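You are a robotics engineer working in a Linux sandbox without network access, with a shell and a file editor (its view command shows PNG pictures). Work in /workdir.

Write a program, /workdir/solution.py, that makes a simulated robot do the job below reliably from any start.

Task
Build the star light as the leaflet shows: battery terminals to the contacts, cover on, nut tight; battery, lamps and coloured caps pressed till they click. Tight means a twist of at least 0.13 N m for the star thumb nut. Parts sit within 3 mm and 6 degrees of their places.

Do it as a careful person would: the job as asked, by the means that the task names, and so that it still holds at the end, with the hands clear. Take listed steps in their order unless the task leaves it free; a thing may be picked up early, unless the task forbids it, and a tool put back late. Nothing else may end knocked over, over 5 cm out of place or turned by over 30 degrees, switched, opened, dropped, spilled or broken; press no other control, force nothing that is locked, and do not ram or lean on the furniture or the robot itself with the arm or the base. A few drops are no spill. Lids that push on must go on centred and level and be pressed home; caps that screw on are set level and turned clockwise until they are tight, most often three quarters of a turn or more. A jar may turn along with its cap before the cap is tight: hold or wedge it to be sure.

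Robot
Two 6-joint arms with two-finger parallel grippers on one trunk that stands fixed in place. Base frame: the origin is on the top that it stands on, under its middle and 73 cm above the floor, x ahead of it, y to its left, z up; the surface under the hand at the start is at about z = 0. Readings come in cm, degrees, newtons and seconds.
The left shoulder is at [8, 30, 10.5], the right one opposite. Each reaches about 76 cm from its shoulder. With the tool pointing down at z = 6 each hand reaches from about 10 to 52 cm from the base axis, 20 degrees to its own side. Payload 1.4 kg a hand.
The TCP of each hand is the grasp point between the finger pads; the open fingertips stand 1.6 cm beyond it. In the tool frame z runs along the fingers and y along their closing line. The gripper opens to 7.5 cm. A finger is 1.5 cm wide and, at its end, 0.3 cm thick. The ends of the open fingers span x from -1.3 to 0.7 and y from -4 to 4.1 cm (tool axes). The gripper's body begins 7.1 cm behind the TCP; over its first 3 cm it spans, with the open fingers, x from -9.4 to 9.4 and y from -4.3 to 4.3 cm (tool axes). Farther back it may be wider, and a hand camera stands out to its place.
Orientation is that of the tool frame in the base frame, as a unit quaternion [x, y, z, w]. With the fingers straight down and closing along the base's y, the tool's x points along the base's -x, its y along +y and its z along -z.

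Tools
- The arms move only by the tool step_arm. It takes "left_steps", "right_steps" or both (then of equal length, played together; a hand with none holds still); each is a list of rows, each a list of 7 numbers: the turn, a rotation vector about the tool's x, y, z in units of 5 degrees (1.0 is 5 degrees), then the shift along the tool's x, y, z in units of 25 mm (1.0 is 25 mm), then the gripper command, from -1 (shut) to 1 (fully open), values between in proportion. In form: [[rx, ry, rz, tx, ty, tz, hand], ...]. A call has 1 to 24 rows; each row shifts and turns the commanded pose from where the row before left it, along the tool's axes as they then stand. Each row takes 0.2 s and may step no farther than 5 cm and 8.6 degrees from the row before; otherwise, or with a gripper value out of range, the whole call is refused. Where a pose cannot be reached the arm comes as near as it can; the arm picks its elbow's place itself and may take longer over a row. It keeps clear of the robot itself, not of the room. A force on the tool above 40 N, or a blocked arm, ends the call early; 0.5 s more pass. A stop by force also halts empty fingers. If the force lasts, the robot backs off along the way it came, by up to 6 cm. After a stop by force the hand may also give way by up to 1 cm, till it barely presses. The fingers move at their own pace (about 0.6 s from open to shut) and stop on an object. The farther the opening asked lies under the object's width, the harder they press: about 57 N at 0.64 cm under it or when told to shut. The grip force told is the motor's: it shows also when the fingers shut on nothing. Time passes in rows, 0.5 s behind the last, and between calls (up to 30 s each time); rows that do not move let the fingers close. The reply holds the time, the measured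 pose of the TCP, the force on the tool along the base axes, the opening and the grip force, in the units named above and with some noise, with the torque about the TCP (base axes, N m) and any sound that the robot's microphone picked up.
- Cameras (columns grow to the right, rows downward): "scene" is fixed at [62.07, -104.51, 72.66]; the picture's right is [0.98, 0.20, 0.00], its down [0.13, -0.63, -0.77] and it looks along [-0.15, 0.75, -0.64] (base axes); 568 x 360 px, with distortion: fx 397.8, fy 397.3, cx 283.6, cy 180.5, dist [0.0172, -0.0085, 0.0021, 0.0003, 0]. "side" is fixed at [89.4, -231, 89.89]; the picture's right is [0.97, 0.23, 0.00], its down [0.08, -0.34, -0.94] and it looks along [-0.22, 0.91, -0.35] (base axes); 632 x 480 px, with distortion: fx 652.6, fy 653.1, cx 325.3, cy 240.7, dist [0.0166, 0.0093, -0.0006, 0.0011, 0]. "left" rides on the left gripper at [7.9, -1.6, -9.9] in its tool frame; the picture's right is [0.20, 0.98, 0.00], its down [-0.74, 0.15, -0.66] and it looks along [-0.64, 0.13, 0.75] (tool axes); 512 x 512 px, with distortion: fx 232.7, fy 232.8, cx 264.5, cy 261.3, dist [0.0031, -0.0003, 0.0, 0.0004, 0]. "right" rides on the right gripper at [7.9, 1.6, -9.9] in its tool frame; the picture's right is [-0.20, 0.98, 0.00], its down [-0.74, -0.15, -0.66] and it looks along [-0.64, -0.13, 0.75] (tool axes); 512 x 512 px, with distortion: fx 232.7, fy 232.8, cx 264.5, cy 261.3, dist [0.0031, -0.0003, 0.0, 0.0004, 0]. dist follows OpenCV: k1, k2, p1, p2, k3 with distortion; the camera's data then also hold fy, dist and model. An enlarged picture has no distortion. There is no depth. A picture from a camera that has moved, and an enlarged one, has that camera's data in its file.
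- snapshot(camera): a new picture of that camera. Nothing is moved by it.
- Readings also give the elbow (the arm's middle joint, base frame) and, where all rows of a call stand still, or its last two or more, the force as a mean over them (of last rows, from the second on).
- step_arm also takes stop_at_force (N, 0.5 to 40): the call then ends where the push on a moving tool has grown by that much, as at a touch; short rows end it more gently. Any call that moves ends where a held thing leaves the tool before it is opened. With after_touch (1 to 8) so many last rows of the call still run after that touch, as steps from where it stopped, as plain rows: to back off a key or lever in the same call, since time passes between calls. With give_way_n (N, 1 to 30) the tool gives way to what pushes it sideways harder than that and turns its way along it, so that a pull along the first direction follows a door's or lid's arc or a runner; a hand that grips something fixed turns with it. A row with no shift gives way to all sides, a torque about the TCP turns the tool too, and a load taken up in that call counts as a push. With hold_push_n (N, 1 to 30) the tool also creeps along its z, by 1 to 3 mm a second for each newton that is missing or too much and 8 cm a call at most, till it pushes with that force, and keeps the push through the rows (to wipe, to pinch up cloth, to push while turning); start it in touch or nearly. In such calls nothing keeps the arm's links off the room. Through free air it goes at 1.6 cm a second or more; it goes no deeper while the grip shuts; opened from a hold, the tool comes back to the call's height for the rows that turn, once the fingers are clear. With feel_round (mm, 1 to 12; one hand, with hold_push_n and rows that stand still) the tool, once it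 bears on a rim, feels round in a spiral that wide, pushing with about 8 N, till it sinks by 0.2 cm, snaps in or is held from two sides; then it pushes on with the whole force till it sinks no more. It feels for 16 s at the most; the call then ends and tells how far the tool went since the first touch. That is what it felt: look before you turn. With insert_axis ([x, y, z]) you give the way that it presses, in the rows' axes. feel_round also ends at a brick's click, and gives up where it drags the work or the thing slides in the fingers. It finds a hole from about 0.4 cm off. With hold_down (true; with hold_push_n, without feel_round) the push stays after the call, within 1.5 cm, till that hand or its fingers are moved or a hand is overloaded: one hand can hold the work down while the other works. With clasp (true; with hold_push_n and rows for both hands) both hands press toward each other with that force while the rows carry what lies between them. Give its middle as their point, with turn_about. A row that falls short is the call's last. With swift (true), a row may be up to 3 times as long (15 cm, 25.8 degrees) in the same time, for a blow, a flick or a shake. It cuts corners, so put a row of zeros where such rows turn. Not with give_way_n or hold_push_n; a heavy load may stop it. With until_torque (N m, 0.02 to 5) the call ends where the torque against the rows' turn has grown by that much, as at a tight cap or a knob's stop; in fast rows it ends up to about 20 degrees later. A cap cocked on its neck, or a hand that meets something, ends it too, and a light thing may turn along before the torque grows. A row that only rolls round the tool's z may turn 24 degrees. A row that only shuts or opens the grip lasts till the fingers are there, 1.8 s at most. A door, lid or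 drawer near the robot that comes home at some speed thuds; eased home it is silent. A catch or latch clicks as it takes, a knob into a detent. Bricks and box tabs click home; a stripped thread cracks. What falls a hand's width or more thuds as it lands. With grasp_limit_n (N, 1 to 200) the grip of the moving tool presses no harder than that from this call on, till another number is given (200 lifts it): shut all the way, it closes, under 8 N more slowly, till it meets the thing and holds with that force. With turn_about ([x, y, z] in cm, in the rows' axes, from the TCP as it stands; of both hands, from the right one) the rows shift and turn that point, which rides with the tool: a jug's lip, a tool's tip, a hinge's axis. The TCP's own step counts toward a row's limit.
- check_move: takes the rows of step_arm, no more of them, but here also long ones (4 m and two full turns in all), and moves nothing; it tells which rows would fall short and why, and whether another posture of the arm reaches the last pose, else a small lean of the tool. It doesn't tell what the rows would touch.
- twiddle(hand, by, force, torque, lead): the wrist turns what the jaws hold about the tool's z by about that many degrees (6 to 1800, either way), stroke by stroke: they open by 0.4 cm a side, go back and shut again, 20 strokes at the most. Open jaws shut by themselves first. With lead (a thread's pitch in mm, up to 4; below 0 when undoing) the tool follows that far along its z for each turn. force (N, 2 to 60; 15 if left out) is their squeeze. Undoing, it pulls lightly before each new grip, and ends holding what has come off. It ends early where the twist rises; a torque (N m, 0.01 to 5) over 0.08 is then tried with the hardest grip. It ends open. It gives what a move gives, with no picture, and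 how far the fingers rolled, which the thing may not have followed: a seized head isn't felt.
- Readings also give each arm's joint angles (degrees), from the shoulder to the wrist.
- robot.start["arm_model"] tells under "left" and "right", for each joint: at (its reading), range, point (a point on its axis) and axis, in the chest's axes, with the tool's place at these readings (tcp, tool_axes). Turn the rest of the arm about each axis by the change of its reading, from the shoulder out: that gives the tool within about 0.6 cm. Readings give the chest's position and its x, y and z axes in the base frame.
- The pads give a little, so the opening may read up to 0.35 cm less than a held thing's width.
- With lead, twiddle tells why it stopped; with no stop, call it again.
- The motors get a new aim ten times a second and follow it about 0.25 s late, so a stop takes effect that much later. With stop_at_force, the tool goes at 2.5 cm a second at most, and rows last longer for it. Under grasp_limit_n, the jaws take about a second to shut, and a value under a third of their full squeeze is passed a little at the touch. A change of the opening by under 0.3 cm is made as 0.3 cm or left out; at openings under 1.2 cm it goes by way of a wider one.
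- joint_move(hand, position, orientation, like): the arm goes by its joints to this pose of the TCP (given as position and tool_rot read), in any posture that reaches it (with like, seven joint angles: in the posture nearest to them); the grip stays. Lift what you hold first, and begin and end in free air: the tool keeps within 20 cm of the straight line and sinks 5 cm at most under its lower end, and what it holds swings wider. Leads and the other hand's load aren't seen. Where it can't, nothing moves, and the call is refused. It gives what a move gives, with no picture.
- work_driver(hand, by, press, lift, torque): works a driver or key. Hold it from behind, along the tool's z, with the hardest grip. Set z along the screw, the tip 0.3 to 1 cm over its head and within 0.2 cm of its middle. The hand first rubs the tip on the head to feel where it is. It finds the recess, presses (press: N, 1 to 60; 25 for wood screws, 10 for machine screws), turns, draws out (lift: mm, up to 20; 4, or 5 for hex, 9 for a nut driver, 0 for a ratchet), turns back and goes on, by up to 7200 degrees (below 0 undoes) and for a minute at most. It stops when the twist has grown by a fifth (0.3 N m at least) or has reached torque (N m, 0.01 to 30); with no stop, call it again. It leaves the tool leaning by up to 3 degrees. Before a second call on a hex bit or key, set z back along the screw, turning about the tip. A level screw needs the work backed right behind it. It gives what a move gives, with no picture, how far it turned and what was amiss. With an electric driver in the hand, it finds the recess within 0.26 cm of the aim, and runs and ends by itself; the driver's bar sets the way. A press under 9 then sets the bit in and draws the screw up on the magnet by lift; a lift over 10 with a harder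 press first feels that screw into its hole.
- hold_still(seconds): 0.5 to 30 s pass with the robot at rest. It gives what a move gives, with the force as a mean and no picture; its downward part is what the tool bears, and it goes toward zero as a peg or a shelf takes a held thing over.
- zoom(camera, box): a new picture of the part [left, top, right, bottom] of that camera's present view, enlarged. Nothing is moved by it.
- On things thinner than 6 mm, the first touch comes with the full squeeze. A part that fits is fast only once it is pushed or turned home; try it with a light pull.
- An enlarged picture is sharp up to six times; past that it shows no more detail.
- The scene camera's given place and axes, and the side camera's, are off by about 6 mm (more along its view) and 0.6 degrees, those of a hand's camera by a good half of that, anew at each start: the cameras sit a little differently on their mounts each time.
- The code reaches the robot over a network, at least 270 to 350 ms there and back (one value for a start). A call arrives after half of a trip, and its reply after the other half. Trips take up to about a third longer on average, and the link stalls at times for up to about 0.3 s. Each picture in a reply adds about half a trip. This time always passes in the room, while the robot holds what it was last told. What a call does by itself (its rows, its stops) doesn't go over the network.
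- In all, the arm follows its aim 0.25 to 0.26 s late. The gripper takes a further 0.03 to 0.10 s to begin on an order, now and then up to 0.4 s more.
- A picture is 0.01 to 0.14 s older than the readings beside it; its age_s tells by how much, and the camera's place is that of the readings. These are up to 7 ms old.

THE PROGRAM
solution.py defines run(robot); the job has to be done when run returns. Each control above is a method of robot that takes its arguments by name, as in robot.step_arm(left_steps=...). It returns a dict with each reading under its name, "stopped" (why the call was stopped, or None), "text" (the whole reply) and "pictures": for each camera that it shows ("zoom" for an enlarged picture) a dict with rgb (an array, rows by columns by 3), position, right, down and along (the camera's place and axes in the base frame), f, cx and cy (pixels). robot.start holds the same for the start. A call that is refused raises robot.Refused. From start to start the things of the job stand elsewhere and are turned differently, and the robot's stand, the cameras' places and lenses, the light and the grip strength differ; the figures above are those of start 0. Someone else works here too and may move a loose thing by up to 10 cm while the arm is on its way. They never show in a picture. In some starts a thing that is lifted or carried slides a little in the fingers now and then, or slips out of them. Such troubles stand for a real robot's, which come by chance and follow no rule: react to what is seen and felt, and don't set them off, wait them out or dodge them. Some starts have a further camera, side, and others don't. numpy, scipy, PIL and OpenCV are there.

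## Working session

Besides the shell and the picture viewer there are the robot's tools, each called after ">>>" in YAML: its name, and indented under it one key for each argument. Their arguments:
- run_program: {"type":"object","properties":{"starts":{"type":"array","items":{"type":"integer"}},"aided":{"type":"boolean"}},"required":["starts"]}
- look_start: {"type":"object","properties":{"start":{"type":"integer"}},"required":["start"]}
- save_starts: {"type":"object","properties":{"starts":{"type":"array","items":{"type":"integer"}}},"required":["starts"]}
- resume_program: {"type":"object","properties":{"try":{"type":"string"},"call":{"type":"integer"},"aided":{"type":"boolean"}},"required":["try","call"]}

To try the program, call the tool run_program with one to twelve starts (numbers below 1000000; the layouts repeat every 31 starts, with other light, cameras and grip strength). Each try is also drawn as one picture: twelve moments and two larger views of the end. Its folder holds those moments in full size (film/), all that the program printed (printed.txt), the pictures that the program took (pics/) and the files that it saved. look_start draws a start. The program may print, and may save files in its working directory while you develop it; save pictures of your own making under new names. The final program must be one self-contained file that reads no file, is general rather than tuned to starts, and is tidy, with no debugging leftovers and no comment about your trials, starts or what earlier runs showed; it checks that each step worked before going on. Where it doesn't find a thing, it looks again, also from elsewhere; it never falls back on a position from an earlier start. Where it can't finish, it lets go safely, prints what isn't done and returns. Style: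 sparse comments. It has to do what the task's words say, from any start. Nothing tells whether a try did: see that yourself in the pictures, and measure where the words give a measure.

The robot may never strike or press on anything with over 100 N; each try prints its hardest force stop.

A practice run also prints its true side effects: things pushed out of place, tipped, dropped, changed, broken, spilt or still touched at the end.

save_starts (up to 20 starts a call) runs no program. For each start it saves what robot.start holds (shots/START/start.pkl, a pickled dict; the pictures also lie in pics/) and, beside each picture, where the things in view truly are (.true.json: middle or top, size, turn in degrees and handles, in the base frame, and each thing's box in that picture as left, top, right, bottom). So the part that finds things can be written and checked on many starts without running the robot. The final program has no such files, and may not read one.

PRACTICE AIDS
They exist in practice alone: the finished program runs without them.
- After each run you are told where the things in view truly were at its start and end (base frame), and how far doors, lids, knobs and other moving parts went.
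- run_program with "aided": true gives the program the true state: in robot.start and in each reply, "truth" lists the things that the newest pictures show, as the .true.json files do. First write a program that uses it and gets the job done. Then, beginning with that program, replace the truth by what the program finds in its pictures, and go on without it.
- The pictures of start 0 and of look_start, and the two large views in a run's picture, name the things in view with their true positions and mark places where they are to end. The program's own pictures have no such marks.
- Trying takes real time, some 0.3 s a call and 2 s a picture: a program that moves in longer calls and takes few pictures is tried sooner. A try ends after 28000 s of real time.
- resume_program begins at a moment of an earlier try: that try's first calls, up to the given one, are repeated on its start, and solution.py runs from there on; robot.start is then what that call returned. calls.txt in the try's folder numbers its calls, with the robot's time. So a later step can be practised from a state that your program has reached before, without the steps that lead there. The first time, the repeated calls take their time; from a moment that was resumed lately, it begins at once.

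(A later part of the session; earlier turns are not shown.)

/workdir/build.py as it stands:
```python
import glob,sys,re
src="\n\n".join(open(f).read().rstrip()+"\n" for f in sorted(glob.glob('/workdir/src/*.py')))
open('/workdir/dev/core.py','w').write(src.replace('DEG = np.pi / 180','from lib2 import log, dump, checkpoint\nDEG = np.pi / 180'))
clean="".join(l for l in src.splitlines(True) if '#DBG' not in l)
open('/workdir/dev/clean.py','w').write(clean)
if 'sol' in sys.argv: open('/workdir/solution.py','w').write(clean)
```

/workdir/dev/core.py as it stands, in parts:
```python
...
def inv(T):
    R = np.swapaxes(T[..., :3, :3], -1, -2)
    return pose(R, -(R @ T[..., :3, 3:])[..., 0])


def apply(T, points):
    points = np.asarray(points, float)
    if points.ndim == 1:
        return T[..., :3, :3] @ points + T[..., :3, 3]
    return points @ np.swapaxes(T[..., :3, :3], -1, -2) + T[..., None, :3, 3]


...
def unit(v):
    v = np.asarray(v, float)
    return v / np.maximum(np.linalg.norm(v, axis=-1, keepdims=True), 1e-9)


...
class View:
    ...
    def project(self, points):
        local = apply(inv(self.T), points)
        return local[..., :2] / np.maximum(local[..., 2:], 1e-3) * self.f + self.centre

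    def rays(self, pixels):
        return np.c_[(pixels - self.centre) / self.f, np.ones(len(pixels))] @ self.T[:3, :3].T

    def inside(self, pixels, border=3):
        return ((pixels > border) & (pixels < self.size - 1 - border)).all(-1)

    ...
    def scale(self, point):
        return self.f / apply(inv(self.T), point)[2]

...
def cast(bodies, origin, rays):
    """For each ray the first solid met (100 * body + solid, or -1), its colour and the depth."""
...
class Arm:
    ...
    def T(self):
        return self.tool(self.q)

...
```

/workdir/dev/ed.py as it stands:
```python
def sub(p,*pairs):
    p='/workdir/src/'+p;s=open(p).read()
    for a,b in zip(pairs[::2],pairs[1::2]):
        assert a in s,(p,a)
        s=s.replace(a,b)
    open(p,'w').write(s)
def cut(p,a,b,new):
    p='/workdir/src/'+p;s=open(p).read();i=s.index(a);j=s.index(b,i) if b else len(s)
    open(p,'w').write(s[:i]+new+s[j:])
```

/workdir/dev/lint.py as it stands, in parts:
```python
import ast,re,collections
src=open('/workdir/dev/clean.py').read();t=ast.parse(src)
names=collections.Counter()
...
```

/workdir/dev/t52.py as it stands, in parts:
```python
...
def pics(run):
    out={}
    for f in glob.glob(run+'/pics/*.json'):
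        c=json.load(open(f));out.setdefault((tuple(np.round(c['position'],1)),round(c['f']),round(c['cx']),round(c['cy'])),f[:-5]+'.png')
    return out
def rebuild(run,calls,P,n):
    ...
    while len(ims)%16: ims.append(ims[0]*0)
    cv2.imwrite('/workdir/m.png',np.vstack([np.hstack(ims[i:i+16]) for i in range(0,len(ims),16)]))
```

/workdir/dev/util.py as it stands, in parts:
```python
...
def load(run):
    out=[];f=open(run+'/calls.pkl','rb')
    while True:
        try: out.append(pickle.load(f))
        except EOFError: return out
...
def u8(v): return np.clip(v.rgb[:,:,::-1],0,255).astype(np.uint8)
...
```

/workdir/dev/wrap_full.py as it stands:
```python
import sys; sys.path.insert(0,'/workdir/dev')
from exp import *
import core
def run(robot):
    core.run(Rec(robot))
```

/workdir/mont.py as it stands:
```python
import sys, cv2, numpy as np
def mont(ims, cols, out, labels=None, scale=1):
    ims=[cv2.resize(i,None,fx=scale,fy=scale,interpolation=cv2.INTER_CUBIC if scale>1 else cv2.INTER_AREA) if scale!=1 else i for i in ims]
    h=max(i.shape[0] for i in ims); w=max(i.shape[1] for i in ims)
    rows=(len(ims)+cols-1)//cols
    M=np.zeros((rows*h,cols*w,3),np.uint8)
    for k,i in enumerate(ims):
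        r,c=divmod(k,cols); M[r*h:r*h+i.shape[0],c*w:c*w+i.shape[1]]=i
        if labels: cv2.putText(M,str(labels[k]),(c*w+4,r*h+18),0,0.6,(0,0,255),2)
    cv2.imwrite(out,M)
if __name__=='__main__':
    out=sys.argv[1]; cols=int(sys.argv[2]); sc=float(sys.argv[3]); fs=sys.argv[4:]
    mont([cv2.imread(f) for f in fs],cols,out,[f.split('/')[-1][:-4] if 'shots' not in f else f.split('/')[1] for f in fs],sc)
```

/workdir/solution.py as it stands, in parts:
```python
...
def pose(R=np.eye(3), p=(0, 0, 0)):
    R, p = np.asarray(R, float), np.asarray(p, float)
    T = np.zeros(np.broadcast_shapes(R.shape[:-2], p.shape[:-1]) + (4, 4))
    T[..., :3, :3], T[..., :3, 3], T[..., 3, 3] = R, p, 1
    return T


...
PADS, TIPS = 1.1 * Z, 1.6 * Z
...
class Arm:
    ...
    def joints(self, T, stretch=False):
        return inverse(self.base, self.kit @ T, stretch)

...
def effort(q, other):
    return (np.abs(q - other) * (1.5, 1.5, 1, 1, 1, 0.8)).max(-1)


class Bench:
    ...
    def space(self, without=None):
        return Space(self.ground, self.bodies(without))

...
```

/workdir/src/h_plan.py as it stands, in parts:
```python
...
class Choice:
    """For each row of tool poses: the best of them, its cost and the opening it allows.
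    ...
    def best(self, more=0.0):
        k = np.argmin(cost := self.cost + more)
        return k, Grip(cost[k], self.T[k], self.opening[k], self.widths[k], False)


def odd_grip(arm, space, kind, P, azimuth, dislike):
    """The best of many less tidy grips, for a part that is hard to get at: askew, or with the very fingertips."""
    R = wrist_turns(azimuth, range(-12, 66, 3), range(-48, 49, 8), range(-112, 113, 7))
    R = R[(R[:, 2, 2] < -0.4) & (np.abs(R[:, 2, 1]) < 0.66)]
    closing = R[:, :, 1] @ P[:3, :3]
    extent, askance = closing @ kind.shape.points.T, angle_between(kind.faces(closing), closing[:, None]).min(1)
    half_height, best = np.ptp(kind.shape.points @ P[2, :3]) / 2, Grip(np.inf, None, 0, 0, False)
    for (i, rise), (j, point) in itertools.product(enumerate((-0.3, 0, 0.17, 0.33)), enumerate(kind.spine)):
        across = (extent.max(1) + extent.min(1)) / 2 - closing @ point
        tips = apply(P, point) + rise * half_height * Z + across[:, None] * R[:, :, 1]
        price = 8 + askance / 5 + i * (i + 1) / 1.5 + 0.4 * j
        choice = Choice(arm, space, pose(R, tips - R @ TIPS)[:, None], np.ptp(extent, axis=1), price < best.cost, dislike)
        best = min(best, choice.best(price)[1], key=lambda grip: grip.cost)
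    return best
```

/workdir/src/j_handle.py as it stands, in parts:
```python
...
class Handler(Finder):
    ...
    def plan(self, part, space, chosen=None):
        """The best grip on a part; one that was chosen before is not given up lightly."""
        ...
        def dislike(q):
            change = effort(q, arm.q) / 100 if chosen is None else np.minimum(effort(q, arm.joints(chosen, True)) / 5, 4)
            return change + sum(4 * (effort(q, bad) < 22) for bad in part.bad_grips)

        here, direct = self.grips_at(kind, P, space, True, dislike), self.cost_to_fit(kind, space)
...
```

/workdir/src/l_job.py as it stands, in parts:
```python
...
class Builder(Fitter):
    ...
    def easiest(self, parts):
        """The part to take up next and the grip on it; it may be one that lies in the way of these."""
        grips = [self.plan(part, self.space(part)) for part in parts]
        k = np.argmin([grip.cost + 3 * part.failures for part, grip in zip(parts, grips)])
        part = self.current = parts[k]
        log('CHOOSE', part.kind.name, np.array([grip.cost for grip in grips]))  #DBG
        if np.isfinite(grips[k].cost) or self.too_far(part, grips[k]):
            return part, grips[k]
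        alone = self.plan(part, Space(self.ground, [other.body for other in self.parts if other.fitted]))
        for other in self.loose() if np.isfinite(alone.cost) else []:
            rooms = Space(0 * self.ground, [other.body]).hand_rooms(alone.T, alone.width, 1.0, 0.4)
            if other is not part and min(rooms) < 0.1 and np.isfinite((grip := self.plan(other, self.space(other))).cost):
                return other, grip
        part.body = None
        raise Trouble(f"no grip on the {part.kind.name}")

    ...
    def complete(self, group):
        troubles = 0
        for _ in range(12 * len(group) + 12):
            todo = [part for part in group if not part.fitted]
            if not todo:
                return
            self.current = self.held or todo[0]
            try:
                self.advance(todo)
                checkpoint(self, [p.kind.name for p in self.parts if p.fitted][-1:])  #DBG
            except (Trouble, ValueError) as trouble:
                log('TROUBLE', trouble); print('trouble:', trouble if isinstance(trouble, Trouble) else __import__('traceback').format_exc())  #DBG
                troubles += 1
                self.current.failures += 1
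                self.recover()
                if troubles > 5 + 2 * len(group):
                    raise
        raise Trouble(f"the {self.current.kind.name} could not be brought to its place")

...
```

```bash
cd /workdir; python3 - <<'E'
import sys; sys.path.insert(0,'/workdir/dev')
from ed import *
sub('h_plan.py',"""        choice = Choice(arm, space, pose(R, tips - R @ TIPS)[:, None], np.ptp(extent, axis=1), price < best.cost, dislike)
""","""        T = pose(R, tips - R @ TIPS)[:, None]
        choice = Choice(arm, space, T, np.ptp(extent, axis=1), price < best.cost, dislike)
""")
sub('j_handle.py',"""            change = effort(q, arm.q) / 100 if chosen is None else np.minimum(effort(q, arm.joints(chosen, True)) / 5, 4)
            return change + sum(4 * (effort(q, bad) < 22) for bad in part.bad_grips)
""","""            failed = sum(4 * (effort(q, bad) < 22) for bad in part.bad_grips)
            if chosen is None:
                return failed + effort(q, arm.q) / 100
            return failed + np.minimum(effort(q, arm.joints(chosen, True)) / 5, 4)
""")
sub('l_job.py',"""            if other is not part and min(rooms) < 0.1 and np.isfinite((grip := self.plan(other, self.space(other))).cost):
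                return other, grip
""","""            in_the_way = other is not part and min(rooms) < 0.1
            if in_the_way and np.isfinite((grip := self.plan(other, self.space(other))).cost):
                return other, grip
""")
E
python3 build.py sol; awk 'length>120' solution.py | wc -l; python3 dev/lint.py | head -5; mkdir -p keep; cp solution.py keep/final_a.py; cp -r src keep/src_a
```

```text
0
['    return np.concatenate([rgb[..., ::2] / total - 1 / 3, 0.06 * np.log(total)], -1)', '            size = np.log(stats[k, cv2.CC_STAT_AREA] / view.scale(point) ** 2 / (1.3 * kind.radius ** 2))', '        print(f"Stopped: {trouble}.")', '    print(f"Not fitted: {\', \'.join(left)}." if left else "The star light is built.")']
```

>>> run_program:
  starts: [173,174,176,177,178,179,180,181,183,184,185,163]

```text
start 173: the program ran to its end; ended at 1792 s after 1052 calls; force stops 0; side effects: none; picture: runs/045_start173/film.png
truly, at the start (base frame, cm): star battery cover middle [31.5, 18.5, 1.8], turned 105.0 degrees; block battery middle [21.3, -0.9, 1.8], turned -138.0 degrees; star thumb nut middle [14.8, -8.6, 1.6], turned -99.0 degrees; push-in lamp middle [34.6, 11.4, 1.7], turned 114.0 degrees; red lamp cap middle [55.1, -41.2, 2.8], turned -123.0 degrees; push-in lamp middle [29.9, 4.9, 1.7], turned -126.0 degrees; green lamp cap middle [61.0, -19.6, 3.2], turned -45.0 degrees; push-in lamp middle [35.2, 1.7, 1.7], turned 87.0 degrees; yellow lamp cap middle [67.0, -41.6, 2.8], turned -50.0 degrees; push-in lamp middle [22.0, -14.2, 1.7], turned 180.0 degrees; blue lamp cap middle [65.5, -54.5, 1.9], turned 29.0 degrees; push-in lamp middle [31.2, -0.4, 1.7], turned -66.0 degrees; pink lamp cap middle [69.2, -23.3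, 2.8], turned 179.0 degrees; kraft party bag middle [45.4, 22.5, 6.8]; star light case middle [43.6, -17.2, 3.3], turned -45.0 degrees; star light kit board middle [43.3, -17.5, 1.1], turned -45.0 degrees
truly, at the end (base frame, cm): star battery cover middle [42.4, -18.2, 3.6], turned -44.0 degrees; block battery middle [41.9, -17.6, 3.4], turned -45.0 degrees; star thumb nut middle [44.6, -20.2, 5.5], turned 34.0 degrees; push-in lamp middle [41.2, -27.0, 4.2], turned -115.0 degrees; red lamp cap middle [48.8, -12.0, 4.8], turned 29.0 degrees; push-in lamp middle [38.5, -10.4, 4.2], turned 146.0 degrees; green lamp cap middle [50.4, -22.2, 4.8], turned -79.0 degrees; push-in lamp middle [50.4, -22.2, 4.2], turned -82.0 degrees; yellow lamp cap middle [41.2, -27.0, 4.8], turned 163.0 degrees; push-in lamp middle [48.8, -12.0, 4.2], turned -101.0 degrees; blue lamp cap middle [33.9, -19.7, 4.8], turned -129.0 degrees; push-in lamp middle [33.9, -19.7, 4.2], turned 120.0 degrees; pink lamp cap middle [38.5, -10.4, 4.8], turned 66.0 degrees; star light case middle [43.6, -17.2, 3.3], turned -45.0 degrees; star light kit board middle [43.3, -17.5, 1.1], turned -45.0 degrees; favour box middle [10.5, 58.1, 3.3], turned 50.0 degrees
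The star light is built.

start 174: the program ran to its end; ended at 1276 s after 732 calls; force stops 0; side effects: none; picture: runs/045_start174/film.png
truly, at the start (base frame, cm): star battery cover middle [27.4, -0.3, 2.1], turned 95.0 degrees; block battery middle [15.9, -6.7, 1.8], turned 80.0 degrees; star thumb nut middle [10.2, -0.5, 1.1], turned 45.0 degrees; push-in lamp middle [25.7, 8.5, 1.7], turned -23.0 degrees; red lamp cap middle [60.7, -43.0, 2.8], turned 28.0 degrees; push-in lamp middle [34.6, 11.9, 1.7], turned -49.0 degrees; green lamp cap middle [60.1, -28.7, 2.8], turned -79.0 degrees; push-in lamp middle [12.6, -17.5, 0.8], turned -151.0 degrees; yellow lamp cap middle [56.6, -52.1, 2.8], turned -64.0 degrees; push-in lamp middle [16.4, 3.2, 1.7], turned -142.0 degrees; blue lamp cap middle [74.4, -36.9, 2.3], turned 3.0 degrees; push-in lamp middle [19.5, 7.9, 1.1], turned 127.0 degrees; pink lamp cap middle [50.7, -39.9, 2.8], turned 61.0 degrees; kraft party bag middle [45.4, 22.8, 6.6]; star light case middle [43.6, -17.2, 3.3], turned -45.0 degrees; star light kit board middle [43.3, -17.5, 1.1], turned -45.0 degrees
truly, at the end (base frame, cm): star battery cover middle [42.7, -18.3, 3.7], turned -45.0 degrees; block battery middle [41.9, -17.7, 3.4], turned -45.0 degrees; star thumb nut middle [44.5, -20.3, 5.5], turned -104.0 degrees; push-in lamp middle [33.9, -19.7, 4.2], turned 110.0 degrees; red lamp cap middle [48.8, -12.1, 4.8], turned 136.0 degrees; push-in lamp middle [38.6, -10.5, 4.2], turned 137.0 degrees; green lamp cap middle [50.4, -22.3, 4.8], turned 177.0 degrees; push-in lamp middle [48.8, -12.1, 4.2], turned -158.0 degrees; yellow lamp cap middle [41.2, -27.0, 4.8], turned 176.0 degrees; push-in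 lamp middle [41.2, -27.0, 4.2], turned -112.0 degrees; blue lamp cap middle [33.9, -19.7, 4.8], turned -1.0 degrees; push-in lamp middle [50.4, -22.3, 4.2], turned -26.0 degrees; pink lamp cap middle [38.6, -10.5, 4.8], turned 33.0 degrees; star light case middle [43.7, -17.2, 3.3], turned -45.0 degrees; star light kit board middle [43.4, -17.5, 1.1], turned -45.0 degrees; favour box middle [10.5, 58.1, 3.3], turned 50.0 degrees
The star light is built.

start 176: the program ran to its end; ended at 1533 s after 855 calls; force stops 0; side effects: none; picture: runs/045_start176/film.png
truly, at the start (base frame, cm): star battery cover middle [22.9, -7.8, 2.1], turned -172.0 degrees; block battery middle [13.8, -12.3, 1.4], turned 121.0 degrees; star thumb nut middle [15.1, -0.5, 1.6], turned -75.0 degrees; push-in lamp middle [35.3, 16.0, 0.8], turned -16.0 degrees; red lamp cap middle [57.2, -39.3, 2.8], turned -11.0 degrees; push-in lamp middle [28.8, 0.2, 1.7], turned -39.0 degrees; green lamp cap middle [68.9, -28.1, 2.8], turned -134.0 degrees; push-in lamp middle [24.2, 5.2, 1.7], turned -107.0 degrees; yellow lamp cap middle [78.8, -42.0, 1.9], turned 69.0 degrees; push-in lamp middle [24.9, 9.4, 1.7], turned -59.0 degrees; blue lamp cap middle [60.4, -28.6, 2.8], turned 66.0 degrees; push-in lamp middle [19.8, 6.5, 1.7], turned -34.0 degrees; pink lamp cap middle [51.4, -46.3, 2.8], turned 8.0 degrees; star light case middle [43.6, -17.2, 3.3], turned -45.0 degrees; star light kit board middle [43.3, -17.5, 1.1], turned -45.0 degrees; kraft party bag middle [46.3, 19.4, 5.9]
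truly, at the end (base frame, cm): star battery cover middle [42.5, -18.4, 3.6], turned -44.0 degrees; block battery middle [41.9, -17.6, 3.4], turned -44.0 degrees; star thumb nut middle [44.5, -20.2, 5.5], turned -42.0 degrees; push-in lamp middle [33.9, -19.8, 4.2], turned -34.0 degrees; red lamp cap middle [48.7, -12.0, 4.8], turned 105.0 degrees; push-in lamp middle [38.4, -10.5, 4.2], turned 152.0 degrees; green lamp cap middle [50.4, -22.2, 4.8], turned -171.0 degrees; push-in lamp middle [41.3, -27.0, 4.2], turned -114.0 degrees; yellow lamp cap middle [41.3, -27.0, 4.8], turned -30.0 degrees; push-in lamp middle [48.7, -12.0, 4.2], turned -148.0 degrees; blue lamp cap middle [33.9, -19.8, 4.8], turned 23.0 degrees; push-in lamp middle [50.4, -22.2, 4.2], turned -53.0 degrees; pink lamp cap middle [38.4, -10.5, 4.8], turned 46.0 degrees; star light case middle [43.6, -17.2, 3.3], turned -44.0 degrees; star light kit board middle [43.4, -17.5, 1.1], turned -45.0 degrees; favour box middle [10.5, 58.1, 3.3], turned 50.0 degrees
The star light is built.

start 177: the program ran to its end; ended at 1678 s after 901 calls; force stops 0; side effects: none; picture: runs/045_start177/film.png
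truly, at the start (base frame, cm): star battery cover middle [32.2, -0.4, 2.1], turned 68.0 degrees; block battery middle [18.5, 6.5, 1.6], turned -28.0 degrees; star thumb nut middle [29.2, 5.6, 1.6], turned 8.0 degrees; push-in lamp middle [14.1, -12.8, 0.8], turned -157.0 degrees; red lamp cap middle [48.6, -49.3, 1.9], turned 135.0 degrees; push-in lamp middle [35.5, 10.4, 1.7], turned -32.0 degrees; green lamp cap middle [71.6, -34.9, 2.8], turned 144.0 degrees; push-in lamp middle [26.0, 2.1, 1.7], turned -117.0 degrees; yellow lamp cap middle [62.7, -45.8, 2.8], turned 130.0 degrees; push-in lamp middle [19.3, -7.5, 1.7], turned -9.0 degrees; blue lamp cap middle [51.3, -40.0, 2.8], turned 43.0 degrees; push-in lamp middle [25.3, -6.8, 1.7], turned -51.0 degrees; pink lamp cap middle [63.1, -25.6, 2.8], turned -100.0 degrees; kraft party bag middle [45.2, 22.5, 5.9]; star light case middle [43.6, -17.2, 3.3], turned -45.0 degrees; star light kit board middle [43.3, -17.5, 1.1], turned -45.0 degrees
truly, at the end (base frame, cm): star battery cover middle [42.6, -18.3, 3.6], turned -46.0 degrees; block battery middle [41.9, -17.6, 3.4], turned -46.0 degrees; star thumb nut middle [44.5, -20.2, 5.5], turned 146.0 degrees; push-in lamp middle [41.1, -26.9, 4.2], turned -131.0 degrees; red lamp cap middle [48.8, -12.0, 4.8], turned 100.0 degrees; push-in lamp middle [38.5, -10.4, 4.2], turned 159.0 degrees; green lamp cap middle [50.4, -22.2, 4.8], turned -119.0 degrees; push-in lamp middle [50.4, -22.2, 4.2], turned -82.0 degrees; yellow lamp cap middle [41.1, -26.9, 4.8], turned -151.0 degrees; push-in lamp middle [33.8, -19.6, 4.2], turned 144.0 degrees; blue lamp cap middle [33.8, -19.6, 4.8], turned 43.0 degrees; push-in lamp middle [48.8, -12.0, 4.2], turned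 -171.0 degrees; pink lamp cap middle [38.5, -10.4, 4.8], turned 44.0 degrees; star light case middle [43.6, -17.2, 3.3], turned -45.0 degrees; star light kit board middle [43.4, -17.4, 1.1], turned -45.0 degrees; favour box middle [10.5, 58.1, 3.3], turned 50.0 degrees
The star light is built.

start 178: the program ran to its end; ended at 1694 s after 913 calls; force stops 0; side effects: none; picture: runs/045_start178/film.png
truly, at the start (base frame, cm): star battery cover middle [39.8, 10.0, 1.9], turned -26.0 degrees; block battery middle [15.3, 3.5, 1.5], turned -150.0 degrees; star thumb nut middle [24.7, -8.6, 1.6], turned 64.0 degrees; push-in lamp middle [10.9, -5.0, 1.7], turned -27.0 degrees; red lamp cap middle [52.0, -46.7, 2.8], turned 26.0 degrees; push-in lamp middle [31.6, -2.6, 1.7], turned 18.0 degrees; green lamp cap middle [61.0, -19.6, 3.2], turned -45.0 degrees; push-in lamp middle [34.3, 0.8, 1.7], turned -36.0 degrees; yellow lamp cap middle [59.5, -44.0, 2.8], turned -59.0 degrees; push-in lamp middle [12.5, -8.7, 1.7], turned -64.0 degrees; blue lamp cap middle [75.3, -29.1, 2.8], turned 159.0 degrees; push-in lamp middle [19.0, -13.5, 1.7], turned -3.0 degrees; pink lamp cap middle [48.8, -39.5, 2.8], turned -160.0 degrees; kraft party bag middle [45.3, 22.9, 6.4]; star light case middle [43.6, -17.2, 3.3], turned -45.0 degrees; star light kit board middle [43.3, -17.5, 1.1], turned -45.0 degrees
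truly, at the end (base frame, cm): star battery cover middle [42.5, -18.3, 3.6], turned -45.0 degrees; block battery middle [41.9, -17.6, 3.4], turned -45.0 degrees; star thumb nut middle [44.5, -20.2, 5.5], turned -165.0 degrees; push-in lamp middle [41.2, -26.9, 4.2], turned -48.0 degrees; red lamp cap middle [48.7, -12.0, 4.8], turned 110.0 degrees; push-in lamp middle [38.5, -10.4, 4.2], turned 170.0 degrees; green lamp cap middle [50.4, -22.2, 4.8], turned -5.0 degrees; push-in lamp middle [50.4, -22.2, 4.2], turned -80.0 degrees; yellow lamp cap middle [41.2, -26.9, 4.8], turned 163.0 degrees; push-in lamp middle [33.8, -19.6, 4.2], turned 161.0 degrees; blue lamp cap middle [33.8, -19.6, 4.8], turned -176.0 degrees; push-in lamp middle [48.7, -12.0, 4.2], turned 30.0 degrees; pink lamp cap middle [38.5, -10.4, 4.8], turned 53.0 degrees; star light case middle [43.6, -17.2, 3.3], turned -45.0 degrees; star light kit board middle [43.4, -17.4, 1.1], turned -45.0 degrees; favour box middle [10.5, 58.1, 3.3], turned 50.0 degrees
The star light is built.

start 179: the program ran to its end; ended at 1810 s after 966 calls; force stops 0; side effects: none; picture: runs/045_start179/film.png
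truly, at the start (base frame, cm): star battery cover middle [15.4, -10.9, 2.1], turned 39.0 degrees; block battery middle [22.0, -6.0, 1.8], turned 156.0 degrees; star thumb nut middle [10.5, -6.9, 1.6], turned 130.0 degrees; push-in lamp middle [22.7, 9.1, 1.7], turned -130.0 degrees; red lamp cap middle [66.4, -24.2, 2.8], turned 36.0 degrees; push-in lamp middle [41.8, 6.4, 1.7], turned 104.0 degrees; green lamp cap middle [63.2, -55.7, 1.9], turned 133.0 degrees; push-in lamp middle [32.8, 12.5, 1.7], turned 68.0 degrees; yellow lamp cap middle [73.0, -27.2, 2.8], turned -25.0 degrees; push-in lamp middle [19.0, 1.8, 1.7], turned -59.0 degrees; blue lamp cap middle [74.5, -44.9, 1.9], turned 33.0 degrees; push-in lamp middle [32.7, -39.3, 0.8], turned -129.0 degrees; pink lamp cap middle [59.7, -29.3, 2.8], turned 75.0 degrees; kraft party bag middle [45.7, 22.6, 6.7]; star light case middle [43.6, -17.2, 3.3], turned -45.0 degrees; star light kit board middle [43.3, -17.5, 1.1], turned -45.0 degrees
truly, at the end (base frame, cm): star battery cover middle [42.7, -18.2, 3.6], turned -45.0 degrees; block battery middle [42.1, -17.6, 3.4], turned -45.0 degrees; star thumb nut middle [44.8, -20.2, 5.5], turned -92.0 degrees; push-in lamp middle [41.5, -26.9, 4.2], turned 139.0 degrees; red lamp cap middle [49.0, -11.9, 4.8], turned 105.0 degrees; push-in lamp middle [38.7, -10.4, 4.2], turned 82.0 degrees; green lamp cap middle [50.7, -22.1, 4.8], turned -62.0 degrees; push-in lamp middle [34.1, -19.6, 4.2], turned 18.0 degrees; yellow lamp cap middle [41.5, -26.9, 4.8], turned 137.0 degrees; push-in lamp middle [49.0, -11.9, 4.2], turned 71.0 degrees; blue lamp cap middle [34.1, -19.6, 4.8], turned -67.0 degrees; push-in lamp middle [50.7, -22.1, 4.2], turned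 159.0 degrees; pink lamp cap middle [38.7, -10.4, 4.8], turned 45.0 degrees; star light case middle [43.9, -17.1, 3.3], turned -45.0 degrees; star light kit board middle [43.4, -17.5, 1.1], turned -45.0 degrees; favour box middle [10.5, 58.4, 3.3], turned 49.0 degrees
truly, parts that move: car drawer slides from 0 (shut) to 375 (open) mm: 0 at the start, 0 to 0 on the way, 0 at the end
The star light is built.

start 180: the program ran to its end; ended at 1534 s after 865 calls; force stops 0; side effects: none; picture: runs/045_start180/film.png
truly, at the start (base frame, cm): star battery cover middle [21.8, 4.3, 2.1], turned -105.0 degrees; block battery middle [19.2, -6.5, 1.8], turned 47.0 degrees; star thumb nut middle [12.7, -9.3, 1.6], turned 10.0 degrees; push-in lamp middle [14.6, 1.1, 1.7], turned -119.0 degrees; red lamp cap middle [74.0, -30.1, 2.8], turned 134.0 degrees; push-in lamp middle [28.5, -1.0, 1.7], turned -151.0 degrees; green lamp cap middle [46.2, -41.3, 2.8], turned -92.0 degrees; push-in lamp middle [22.9, -12.4, 1.7], turned -88.0 degrees; yellow lamp cap middle [71.1, -37.1, 2.8], turned 112.0 degrees; push-in lamp middle [41.0, 6.4, 1.7], turned -158.0 degrees; blue lamp cap middle [64.6, -31.9, 2.8], turned -138.0 degrees; push-in lamp middle [31.8, 15.4, 1.7], turned -29.0 degrees; pink lamp cap middle [57.9, -34.0, 2.8], turned -58.0 degrees; kraft party bag middle [46.0, 20.9, 5.9]; star light case middle [43.6, -17.2, 3.3], turned -45.0 degrees; star light kit board middle [43.3, -17.5, 1.1], turned -45.0 degrees
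truly, at the end (base frame, cm): star battery cover middle [42.5, -18.3, 3.6], turned -44.0 degrees; block battery middle [42.0, -17.6, 3.4], turned -45.0 degrees; star thumb nut middle [44.6, -20.2, 5.5], turned 45.0 degrees; push-in lamp middle [41.3, -26.9, 4.2], turned -126.0 degrees; red lamp cap middle [48.8, -11.9, 4.8], turned 130.0 degrees; push-in lamp middle [48.8, -11.9, 4.2], turned -69.0 degrees; green lamp cap middle [50.5, -22.1, 4.8], turned 172.0 degrees; push-in lamp middle [33.9, -19.7, 4.2], turned 169.0 degrees; yellow lamp cap middle [41.3, -26.9, 4.8], turned -175.0 degrees; push-in lamp middle [50.5, -22.1, 4.2], turned -90.0 degrees; blue lamp cap middle [33.9, -19.7, 4.8], turned 40.0 degrees; push-in lamp middle [38.5, -10.4, 4.2], turned 173.0 degrees; pink lamp cap middle [38.5, -10.4, 4.8], turned 36.0 degrees; star light case middle [43.7, -17.1, 3.3], turned -44.0 degrees; star light kit board middle [43.4, -17.5, 1.1], turned -45.0 degrees; favour box middle [10.5, 58.1, 3.3], turned 50.0 degrees
The star light is built.

start 181: the program ran to its end; ended at 1711 s after 975 calls; force stops 0; side effects: none; picture: runs/045_start181/film.png
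truly, at the start (base frame, cm): star battery cover middle [13.6, 2.3, 1.9], turned -4.0 degrees; block battery middle [15.3, -11.2, 1.8], turned -107.0 degrees; star thumb nut middle [21.0, -8.0, 1.6], turned -5.0 degrees; push-in lamp middle [36.8, 15.6, 0.8], turned -91.0 degrees; red lamp cap middle [56.0, -45.9, 2.8], turned 172.0 degrees; push-in lamp middle [25.5, -6.1, 1.7], turned 1.0 degrees; green lamp cap middle [75.1, -30.7, 2.8], turned -132.0 degrees; push-in lamp middle [20.7, 6.7, 1.7], turned 36.0 degrees; yellow lamp cap middle [62.4, -26.9, 2.8], turned -44.0 degrees; push-in lamp middle [12.4, -6.3, 1.7], turned 95.0 degrees; blue lamp cap middle [58.6, -31.3, 2.8], turned -65.0 degrees; push-in lamp middle [31.0, -3.0, 1.7], turned -81.0 degrees; pink lamp cap middle [74.2, -43.6, 1.9], turned 127.0 degrees; kraft party bag middle [45.5, 22.9, 6.7]; star light case middle [43.6, -17.2, 3.3], turned -45.0 degrees; star light kit board middle [43.3, -17.5, 1.1], turned -45.0 degrees
truly, at the end (base frame, cm): star battery cover middle [42.6, -18.2, 3.6], turned -44.0 degrees; block battery middle [42.0, -17.6, 3.4], turned -45.0 degrees; star thumb nut middle [44.6, -20.2, 5.5], turned -24.0 degrees; push-in lamp middle [38.6, -10.4, 4.2], turned -82.0 degrees; red lamp cap middle [48.8, -12.0, 4.8], turned 86.0 degrees; push-in lamp middle [41.3, -26.9, 4.2], turned -136.0 degrees; green lamp cap middle [50.5, -22.2, 4.8], turned -167.0 degrees; push-in lamp middle [50.5, -22.2, 4.2], turned -54.0 degrees; yellow lamp cap middle [41.3, -26.9, 4.8], turned 179.0 degrees; push-in lamp middle [34.0, -19.6, 4.2], turned 110.0 degrees; blue lamp cap middle [34.0, -19.6, 4.8], turned 51.0 degrees; push-in lamp middle [48.8, -12.0, 4.2], turned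 -162.0 degrees; pink lamp cap middle [38.6, -10.4, 4.8], turned 161.0 degrees; star light case middle [43.7, -17.2, 3.3], turned -45.0 degrees; star light kit board middle [43.4, -17.5, 1.1], turned -45.0 degrees; favour box middle [10.5, 58.1, 3.3], turned 50.0 degrees
The star light is built.

start 183: the program ran to its end; ended at 1801 s after 936 calls; force stops 0; side effects: none; picture: runs/045_start183/film.png
truly, at the start (base frame, cm): star battery cover middle [15.4, -0.8, 2.1], turned -71.0 degrees; block battery middle [10.9, -16.0, 1.5], turned -127.0 degrees; star thumb nut middle [32.8, -2.2, 1.6], turned 19.0 degrees; push-in lamp middle [19.2, 7.7, 1.0], turned -175.0 degrees; red lamp cap middle [46.2, -43.3, 2.8], turned 141.0 degrees; push-in lamp middle [23.5, -12.6, 1.7], turned 37.0 degrees; green lamp cap middle [54.1, -34.2, 2.8], turned -76.0 degrees; push-in lamp middle [7.9, -6.4, 1.7], turned 50.0 degrees; yellow lamp cap middle [67.4, -41.1, 2.8], turned -5.0 degrees; push-in lamp middle [14.4, -12.2, 1.7], turned -35.0 degrees; blue lamp cap middle [48.1, -49.9, 2.8], turned -110.0 degrees; push-in lamp middle [17.5, -8.3, 1.7], turned 45.0 degrees; pink lamp cap middle [61.4, -43.4, 2.8], turned 44.0 degrees; star light case middle [40.0, -20.8, 3.3], turned -45.0 degrees; star light kit board middle [39.8, -21.0, 1.1], turned -45.0 degrees; kraft party bag middle [42.8, 15.9, 5.9]
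truly, at the end (base frame, cm): star battery cover middle [39.0, -21.7, 3.6], turned -45.0 degrees; block battery middle [38.4, -21.1, 3.4], turned -46.0 degrees; star thumb nut middle [41.0, -23.7, 5.5], turned 134.0 degrees; push-in lamp middle [37.7, -30.4, 4.2], turned -166.0 degrees; red lamp cap middle [45.3, -15.5, 4.8], turned 107.0 degrees; push-in lamp middle [35.1, -13.8, 4.2], turned 136.0 degrees; green lamp cap middle [46.9, -25.7, 4.8], turned 170.0 degrees; push-in lamp middle [45.3, -15.5, 4.2], turned 110.0 degrees; yellow lamp cap middle [37.7, -30.4, 4.8], turned 139.0 degrees; push-in lamp middle [46.9, -25.7, 4.2], turned -81.0 degrees; blue lamp cap middle [30.4, -23.0, 4.8], turned 177.0 degrees; push-in lamp middle [30.4, -23.0, 4.2], turned -144.0 degrees; pink lamp cap middle [35.1, -13.8, 4.8], turned 20.0 degrees; star light case middle [40.2, -20.6, 3.3], turned -45.0 degrees; star light kit board middle [39.9, -21.0, 1.1], turned -45.0 degrees; favour box middle [6.9, 54.6, 3.3], turned 48.0 degrees
The star light is built.

start 184: the program ran to its end; ended at 1577 s after 895 calls; force stops 0; side effects: none; picture: runs/045_start184/film.png
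truly, at the start (base frame, cm): star battery cover middle [31.0, -0.6, 2.1], turned -116.0 degrees; block battery middle [21.6, 2.2, 1.8], turned -13.0 degrees; star thumb nut middle [15.8, -5.9, 1.6], turned -131.0 degrees; push-in lamp middle [26.9, 9.1, 1.7], turned -61.0 degrees; red lamp cap middle [57.2, -47.5, 2.8], turned -29.0 degrees; push-in lamp middle [40.9, 5.4, 1.7], turned -42.0 degrees; green lamp cap middle [72.7, -27.8, 2.8], turned -50.0 degrees; push-in lamp middle [7.9, -3.6, 1.0], turned 180.0 degrees; yellow lamp cap middle [61.1, -38.9, 2.8], turned 24.0 degrees; push-in lamp middle [24.1, 6.7, 1.7], turned 15.0 degrees; blue lamp cap middle [62.8, -28.7, 2.8], turned -4.0 degrees; push-in lamp middle [15.0, 0.6, 1.7], turned -156.0 degrees; pink lamp cap middle [76.4, -43.4, 1.9], turned 68.0 degrees; star light case middle [43.6, -17.2, 3.3], turned -45.0 degrees; star light kit board middle [43.3, -17.5, 1.1], turned -45.0 degrees; kraft party bag middle [46.3, 19.4, 5.9]
truly, at the end (base frame, cm): star battery cover middle [42.5, -18.2, 3.6], turned -44.0 degrees; block battery middle [41.9, -17.6, 3.4], turned -45.0 degrees; star thumb nut middle [44.6, -20.2, 5.5], turned -116.0 degrees; push-in lamp middle [50.4, -22.2, 4.2], turned -53.0 degrees; red lamp cap middle [48.8, -12.0, 4.8], turned 114.0 degrees; push-in lamp middle [48.8, -12.0, 4.2], turned -160.0 degrees; green lamp cap middle [50.4, -22.2, 4.8], turned 158.0 degrees; push-in lamp middle [41.2, -27.0, 4.2], turned -111.0 degrees; yellow lamp cap middle [41.2, -27.0, 4.8], turned -171.0 degrees; push-in lamp middle [33.9, -19.7, 4.2], turned 100.0 degrees; blue lamp cap middle [33.9, -19.7, 4.8], turned 15.0 degrees; push-in lamp middle [38.6, -10.4, 4.2], turned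 170.0 degrees; pink lamp cap middle [38.6, -10.4, 4.8], turned -122.0 degrees; star light case middle [43.7, -17.2, 3.3], turned -45.0 degrees; star light kit board middle [43.4, -17.4, 1.1], turned -45.0 degrees; favour box middle [10.5, 58.1, 3.3], turned 50.0 degrees
The star light is built.

start 185: the program ran to its end; ended at 1575 s after 867 calls; force stops 0; side effects: none; picture: runs/045_start185/film.png
truly, at the start (base frame, cm): star battery cover middle [17.7, 5.9, 2.0], turned 145.0 degrees; block battery middle [32.6, 1.8, 1.8], turned 119.0 degrees; star thumb nut middle [29.3, 7.1, 1.6], turned -58.0 degrees; push-in lamp middle [40.5, 4.8, 1.7], turned -167.0 degrees; red lamp cap middle [61.0, -39.0, 2.8], turned 111.0 degrees; push-in lamp middle [23.7, 15.3, 0.8], turned 130.0 degrees; green lamp cap middle [60.3, -29.7, 2.8], turned 172.0 degrees; push-in lamp middle [31.8, 14.2, 1.7], turned -65.0 degrees; yellow lamp cap middle [58.9, -55.9, 1.9], turned 102.0 degrees; push-in lamp middle [25.5, 3.1, 1.7], turned -85.0 degrees; blue lamp cap middle [48.9, -44.7, 2.8], turned -58.0 degrees; push-in lamp middle [18.4, -2.8, 1.7], turned -98.0 degrees; pink lamp cap middle [74.0, -32.8, 2.8], turned 146.0 degrees; kraft party bag middle [44.8, 22.8, 5.9]; star light case middle [43.6, -17.2, 3.3], turned -45.0 degrees; star light kit board middle [43.3, -17.5, 1.1], turned -45.0 degrees
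truly, at the end (base frame, cm): star battery cover middle [42.6, -18.2, 3.6], turned -43.0 degrees; block battery middle [42.1, -17.6, 3.4], turned -45.0 degrees; star thumb nut middle [44.7, -20.2, 5.5], turned 20.0 degrees; push-in lamp middle [41.4, -26.9, 4.2], turned -56.0 degrees; red lamp cap middle [48.9, -11.9, 4.8], turned 108.0 degrees; push-in lamp middle [38.6, -10.4, 4.2], turned -51.0 degrees; green lamp cap middle [50.6, -22.1, 4.8], turned -148.0 degrees; push-in lamp middle [50.6, -22.1, 4.2], turned -107.0 degrees; yellow lamp cap middle [41.4, -26.9, 4.8], turned 66.0 degrees; push-in lamp middle [48.9, -11.9, 4.2], turned -27.0 degrees; blue lamp cap middle [34.0, -19.7, 4.8], turned 31.0 degrees; push-in lamp middle [34.0, -19.7, 4.2], turned 110.0 degrees; pink lamp cap middle [38.6, -10.4, 4.8], turned 105.0 degrees; star light case middle [43.8, -17.1, 3.3], turned -44.0 degrees; star light kit board middle [43.4, -17.5, 1.1], turned -45.0 degrees; favour box middle [10.5, 58.1, 3.3], turned 50.0 degrees
truly, parts that move: car drawer slides from 0 (shut) to 375 (open) mm: 0 at the start, 0 to 0 on the way, 0 at the end
The star light is built.

start 163: the simulator could not run this start; take another
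```

```bash
cd /workdir; ls runs/045_start174/film | tr '\n' ' '
```

```text
00_0s.png 01_36s.png 02_97s.png 03_147s.png 04_208s.png 05_292s.png 06_460s.png 07_635s.png 08_783s.png 09_920s.png 10_1132s.png 11_1276s.png 
```

View /workdir/runs/045_start174/film.png

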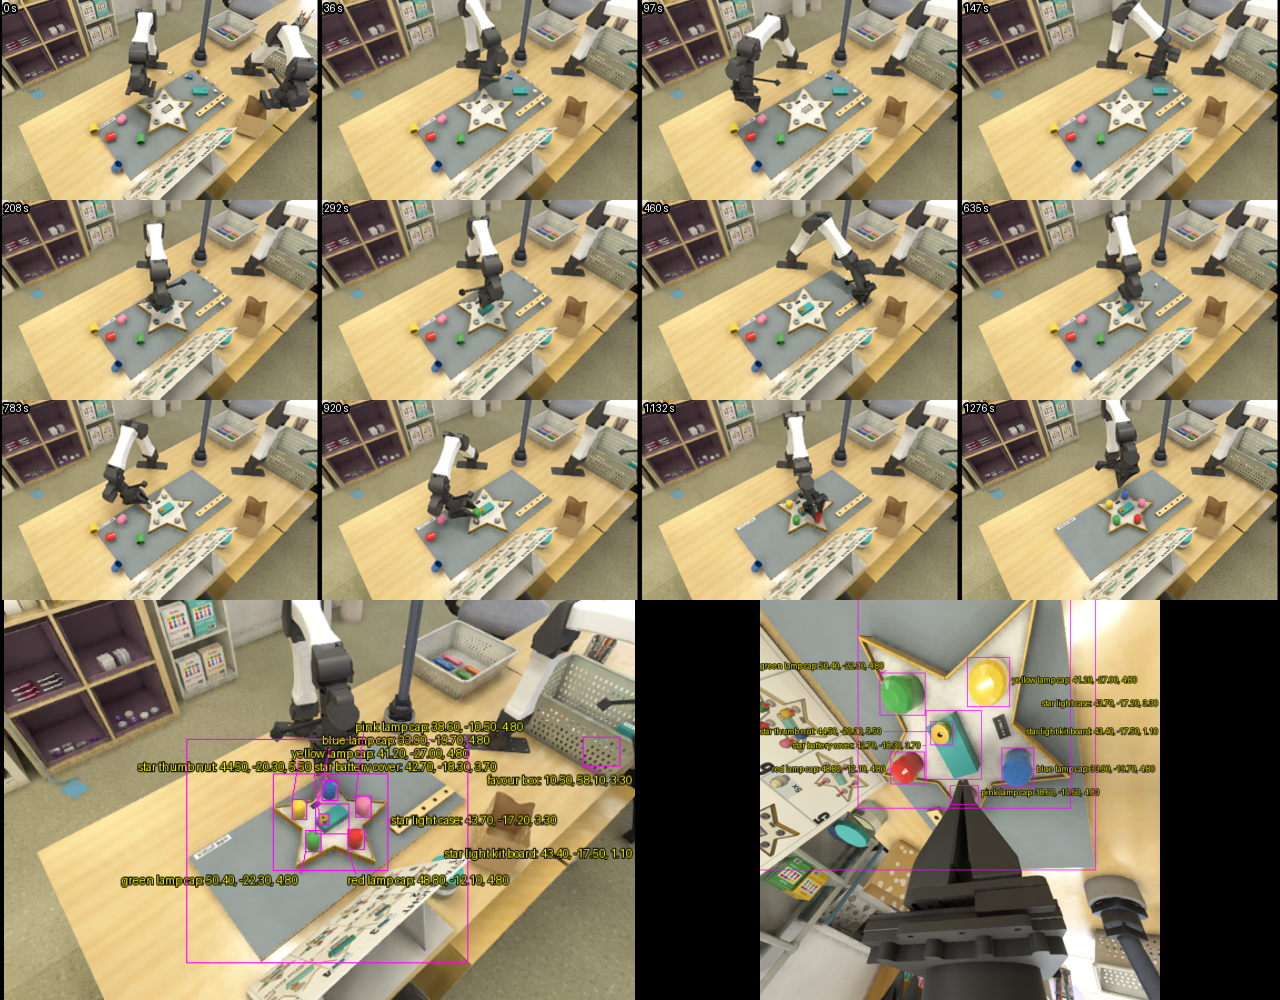

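```bash
cd /workdir; head -5 runs/045_start174/calls.txt | cut -c1-200; for d in runs/045_start*; do echo $d $(grep -c "left the tool" $d/calls.txt) $(grep -ci "thud" $d/calls.txt) $(grep -ci "snap" $d/calls.txt); done; ls; ls shots | wc -l; ls runs/045_start174/pics | head -8;  ls runs/045_start174/pics | wc -l; df -h /workdir | tail -1
```

```text
1 4.8 s step_arm
2 7.4 s step_arm
3 11.6 s step_arm
4 12.9 s hold_still
5 13.3 s snapshot
runs/045_start173 0 0 95
runs/045_start174 0 0 66
runs/045_start176 0 0 79
runs/045_start177 0 0 81
runs/045_start178 0 0 82
runs/045_start179 0 0 99
runs/045_start180 0 0 76
runs/045_start181 0 0 91
runs/045_start183 0 0 81
runs/045_start184 0 0 84
runs/045_start185 0 0 78
L
__pycache__
build.py
dev
keep
m.png
mont.py
pics
runs
shots
solution.py
src
start0
tab.py
view
36
000_left.json
000_left.png
000_right.json
000_right.png
000_scene.json
000_scene.png
000_side.json
000_side.png
322
/dev/vda        252G  9.9G   72G  13% /
```

```bash
cd /workdir; cat > dev/t78.py <<'E'
from util import *
import os
# the finished-star picture on the leaflet, from the calibration snapshots of many layouts
from t52 import rebuild,pics
ims=[]
runs=sorted(glob.glob('/workdir/runs/043_start*')+glob.glob('/workdir/runs/044_start*'))
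pt=np.array(eval(sys.argv[1]),float);span=float(sys.argv[2])
for run in runs:
    if not os.path.exists(run+'/calls.pkl'): continue
    calls=load(run);P=pics(run);best=None
    for c in calls:
        if c[1]!='snapshot': continue
        try: r=rebuild(run,calls,P,c[0])
        except Exception as e: continue
        if r is None: continue
        v=r[0];px=v.project(pt)
        if not v.inside(px,40) or apply(inv(v.T),pt)[2]<1: continue
        if cast(v.hand,v.T[:3,3],v.rays(px[None]))[0][0]>=0: continue
        s=v.scale(pt)*max(unit(v.T[:3,3]-pt)@np.array([0,-.95,.3]),0)
        if best is None or s>best[0]: best=(s,v)
    if best is None: continue
    v=best[1];u,w=np.meshgrid(np.linspace(-1,1,300)*span,np.linspace(1,-1,190)*span*.63)
    pts=pt+u[...,None]*X+w[...,None]*np.array([0,.3,.95]);m=v.project(pts.reshape(-1,3)).reshape(190,300,2).astype(np.float32)
    im=cv2.remap(u8(v),m[...,0],m[...,1],cv2.INTER_CUBIC);cv2.putText(im,run[-3:],(1,14),0,.5,(0,0,255));ims.append(im)
ims=ims[:int(sys.argv[3])]
while len(ims)%4: ims.append(ims[0]*0)
cv2.imwrite('/workdir/m.png',np.vstack([np.hstack(ims[i:i+4]) for i in range(0,len(ims),4)]))
E
cd dev; timeout 500 python3 t78.py "(20,24,13)" 24 24
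```

```text
(no output)
```

View /workdir/m.png

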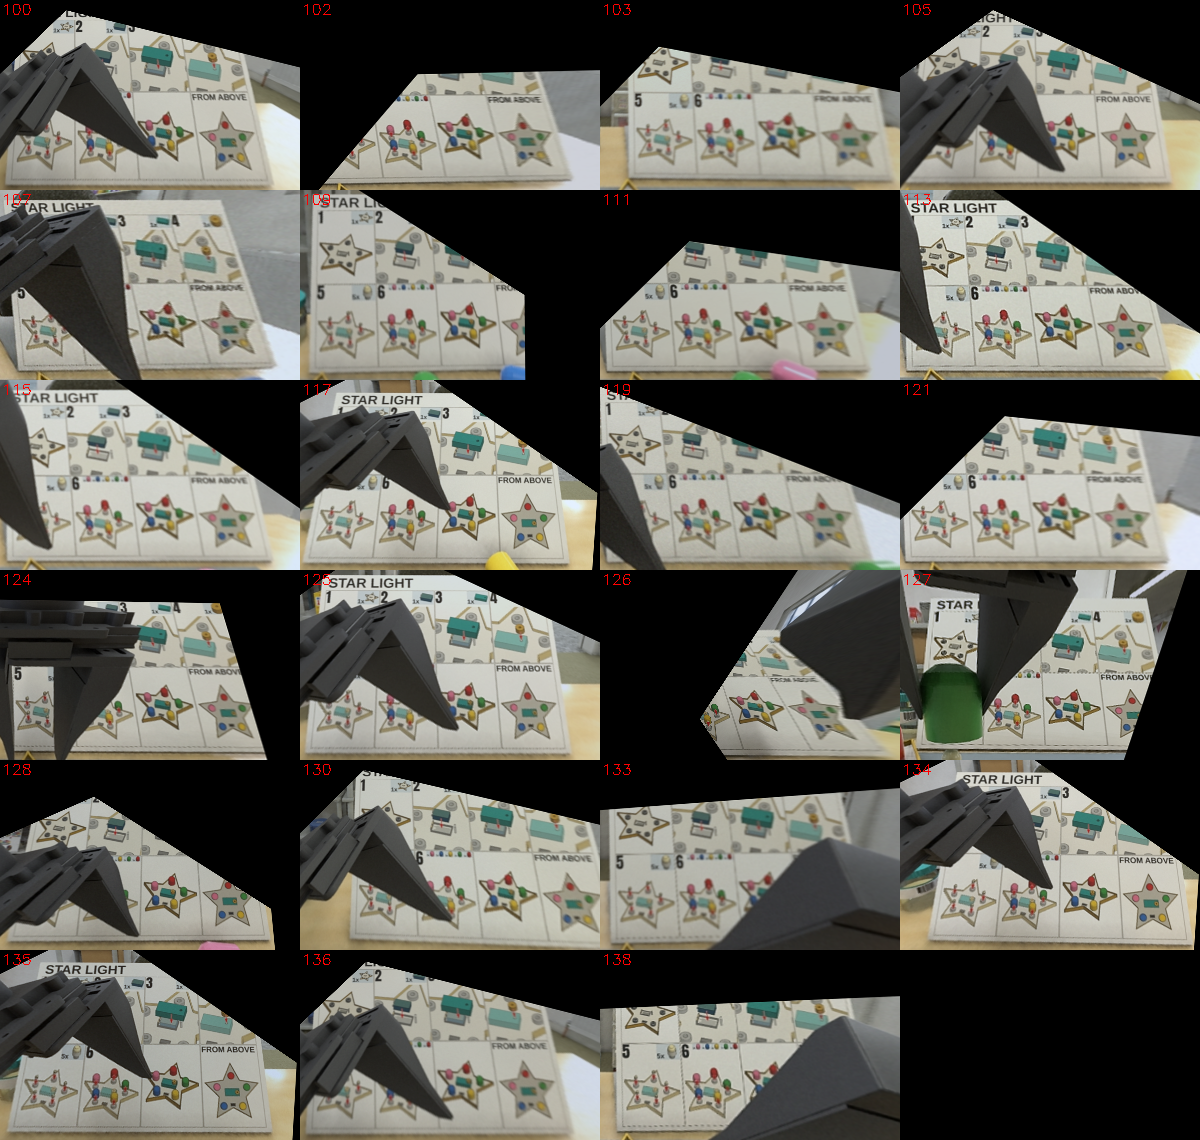

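```bash
cd /workdir; python3 - <<'E'
import sys; sys.path.insert(0,'/workdir/dev')
from ed import *
sub('l_job.py',"""log('TROUBLE', trouble); print('trouble:', trouble if isinstance(trouble, Trouble) else __import__('traceback').format_exc())  #DBG
""","""log('TROUBLE', trouble); isinstance(trouble, Trouble) or print(__import__('traceback').format_exc())  #DBG
                print(f"Setback: {trouble}.")
""")
E
python3 build.py; cp dev/wrap_full.py solution.py
```

```text
(no output)
```

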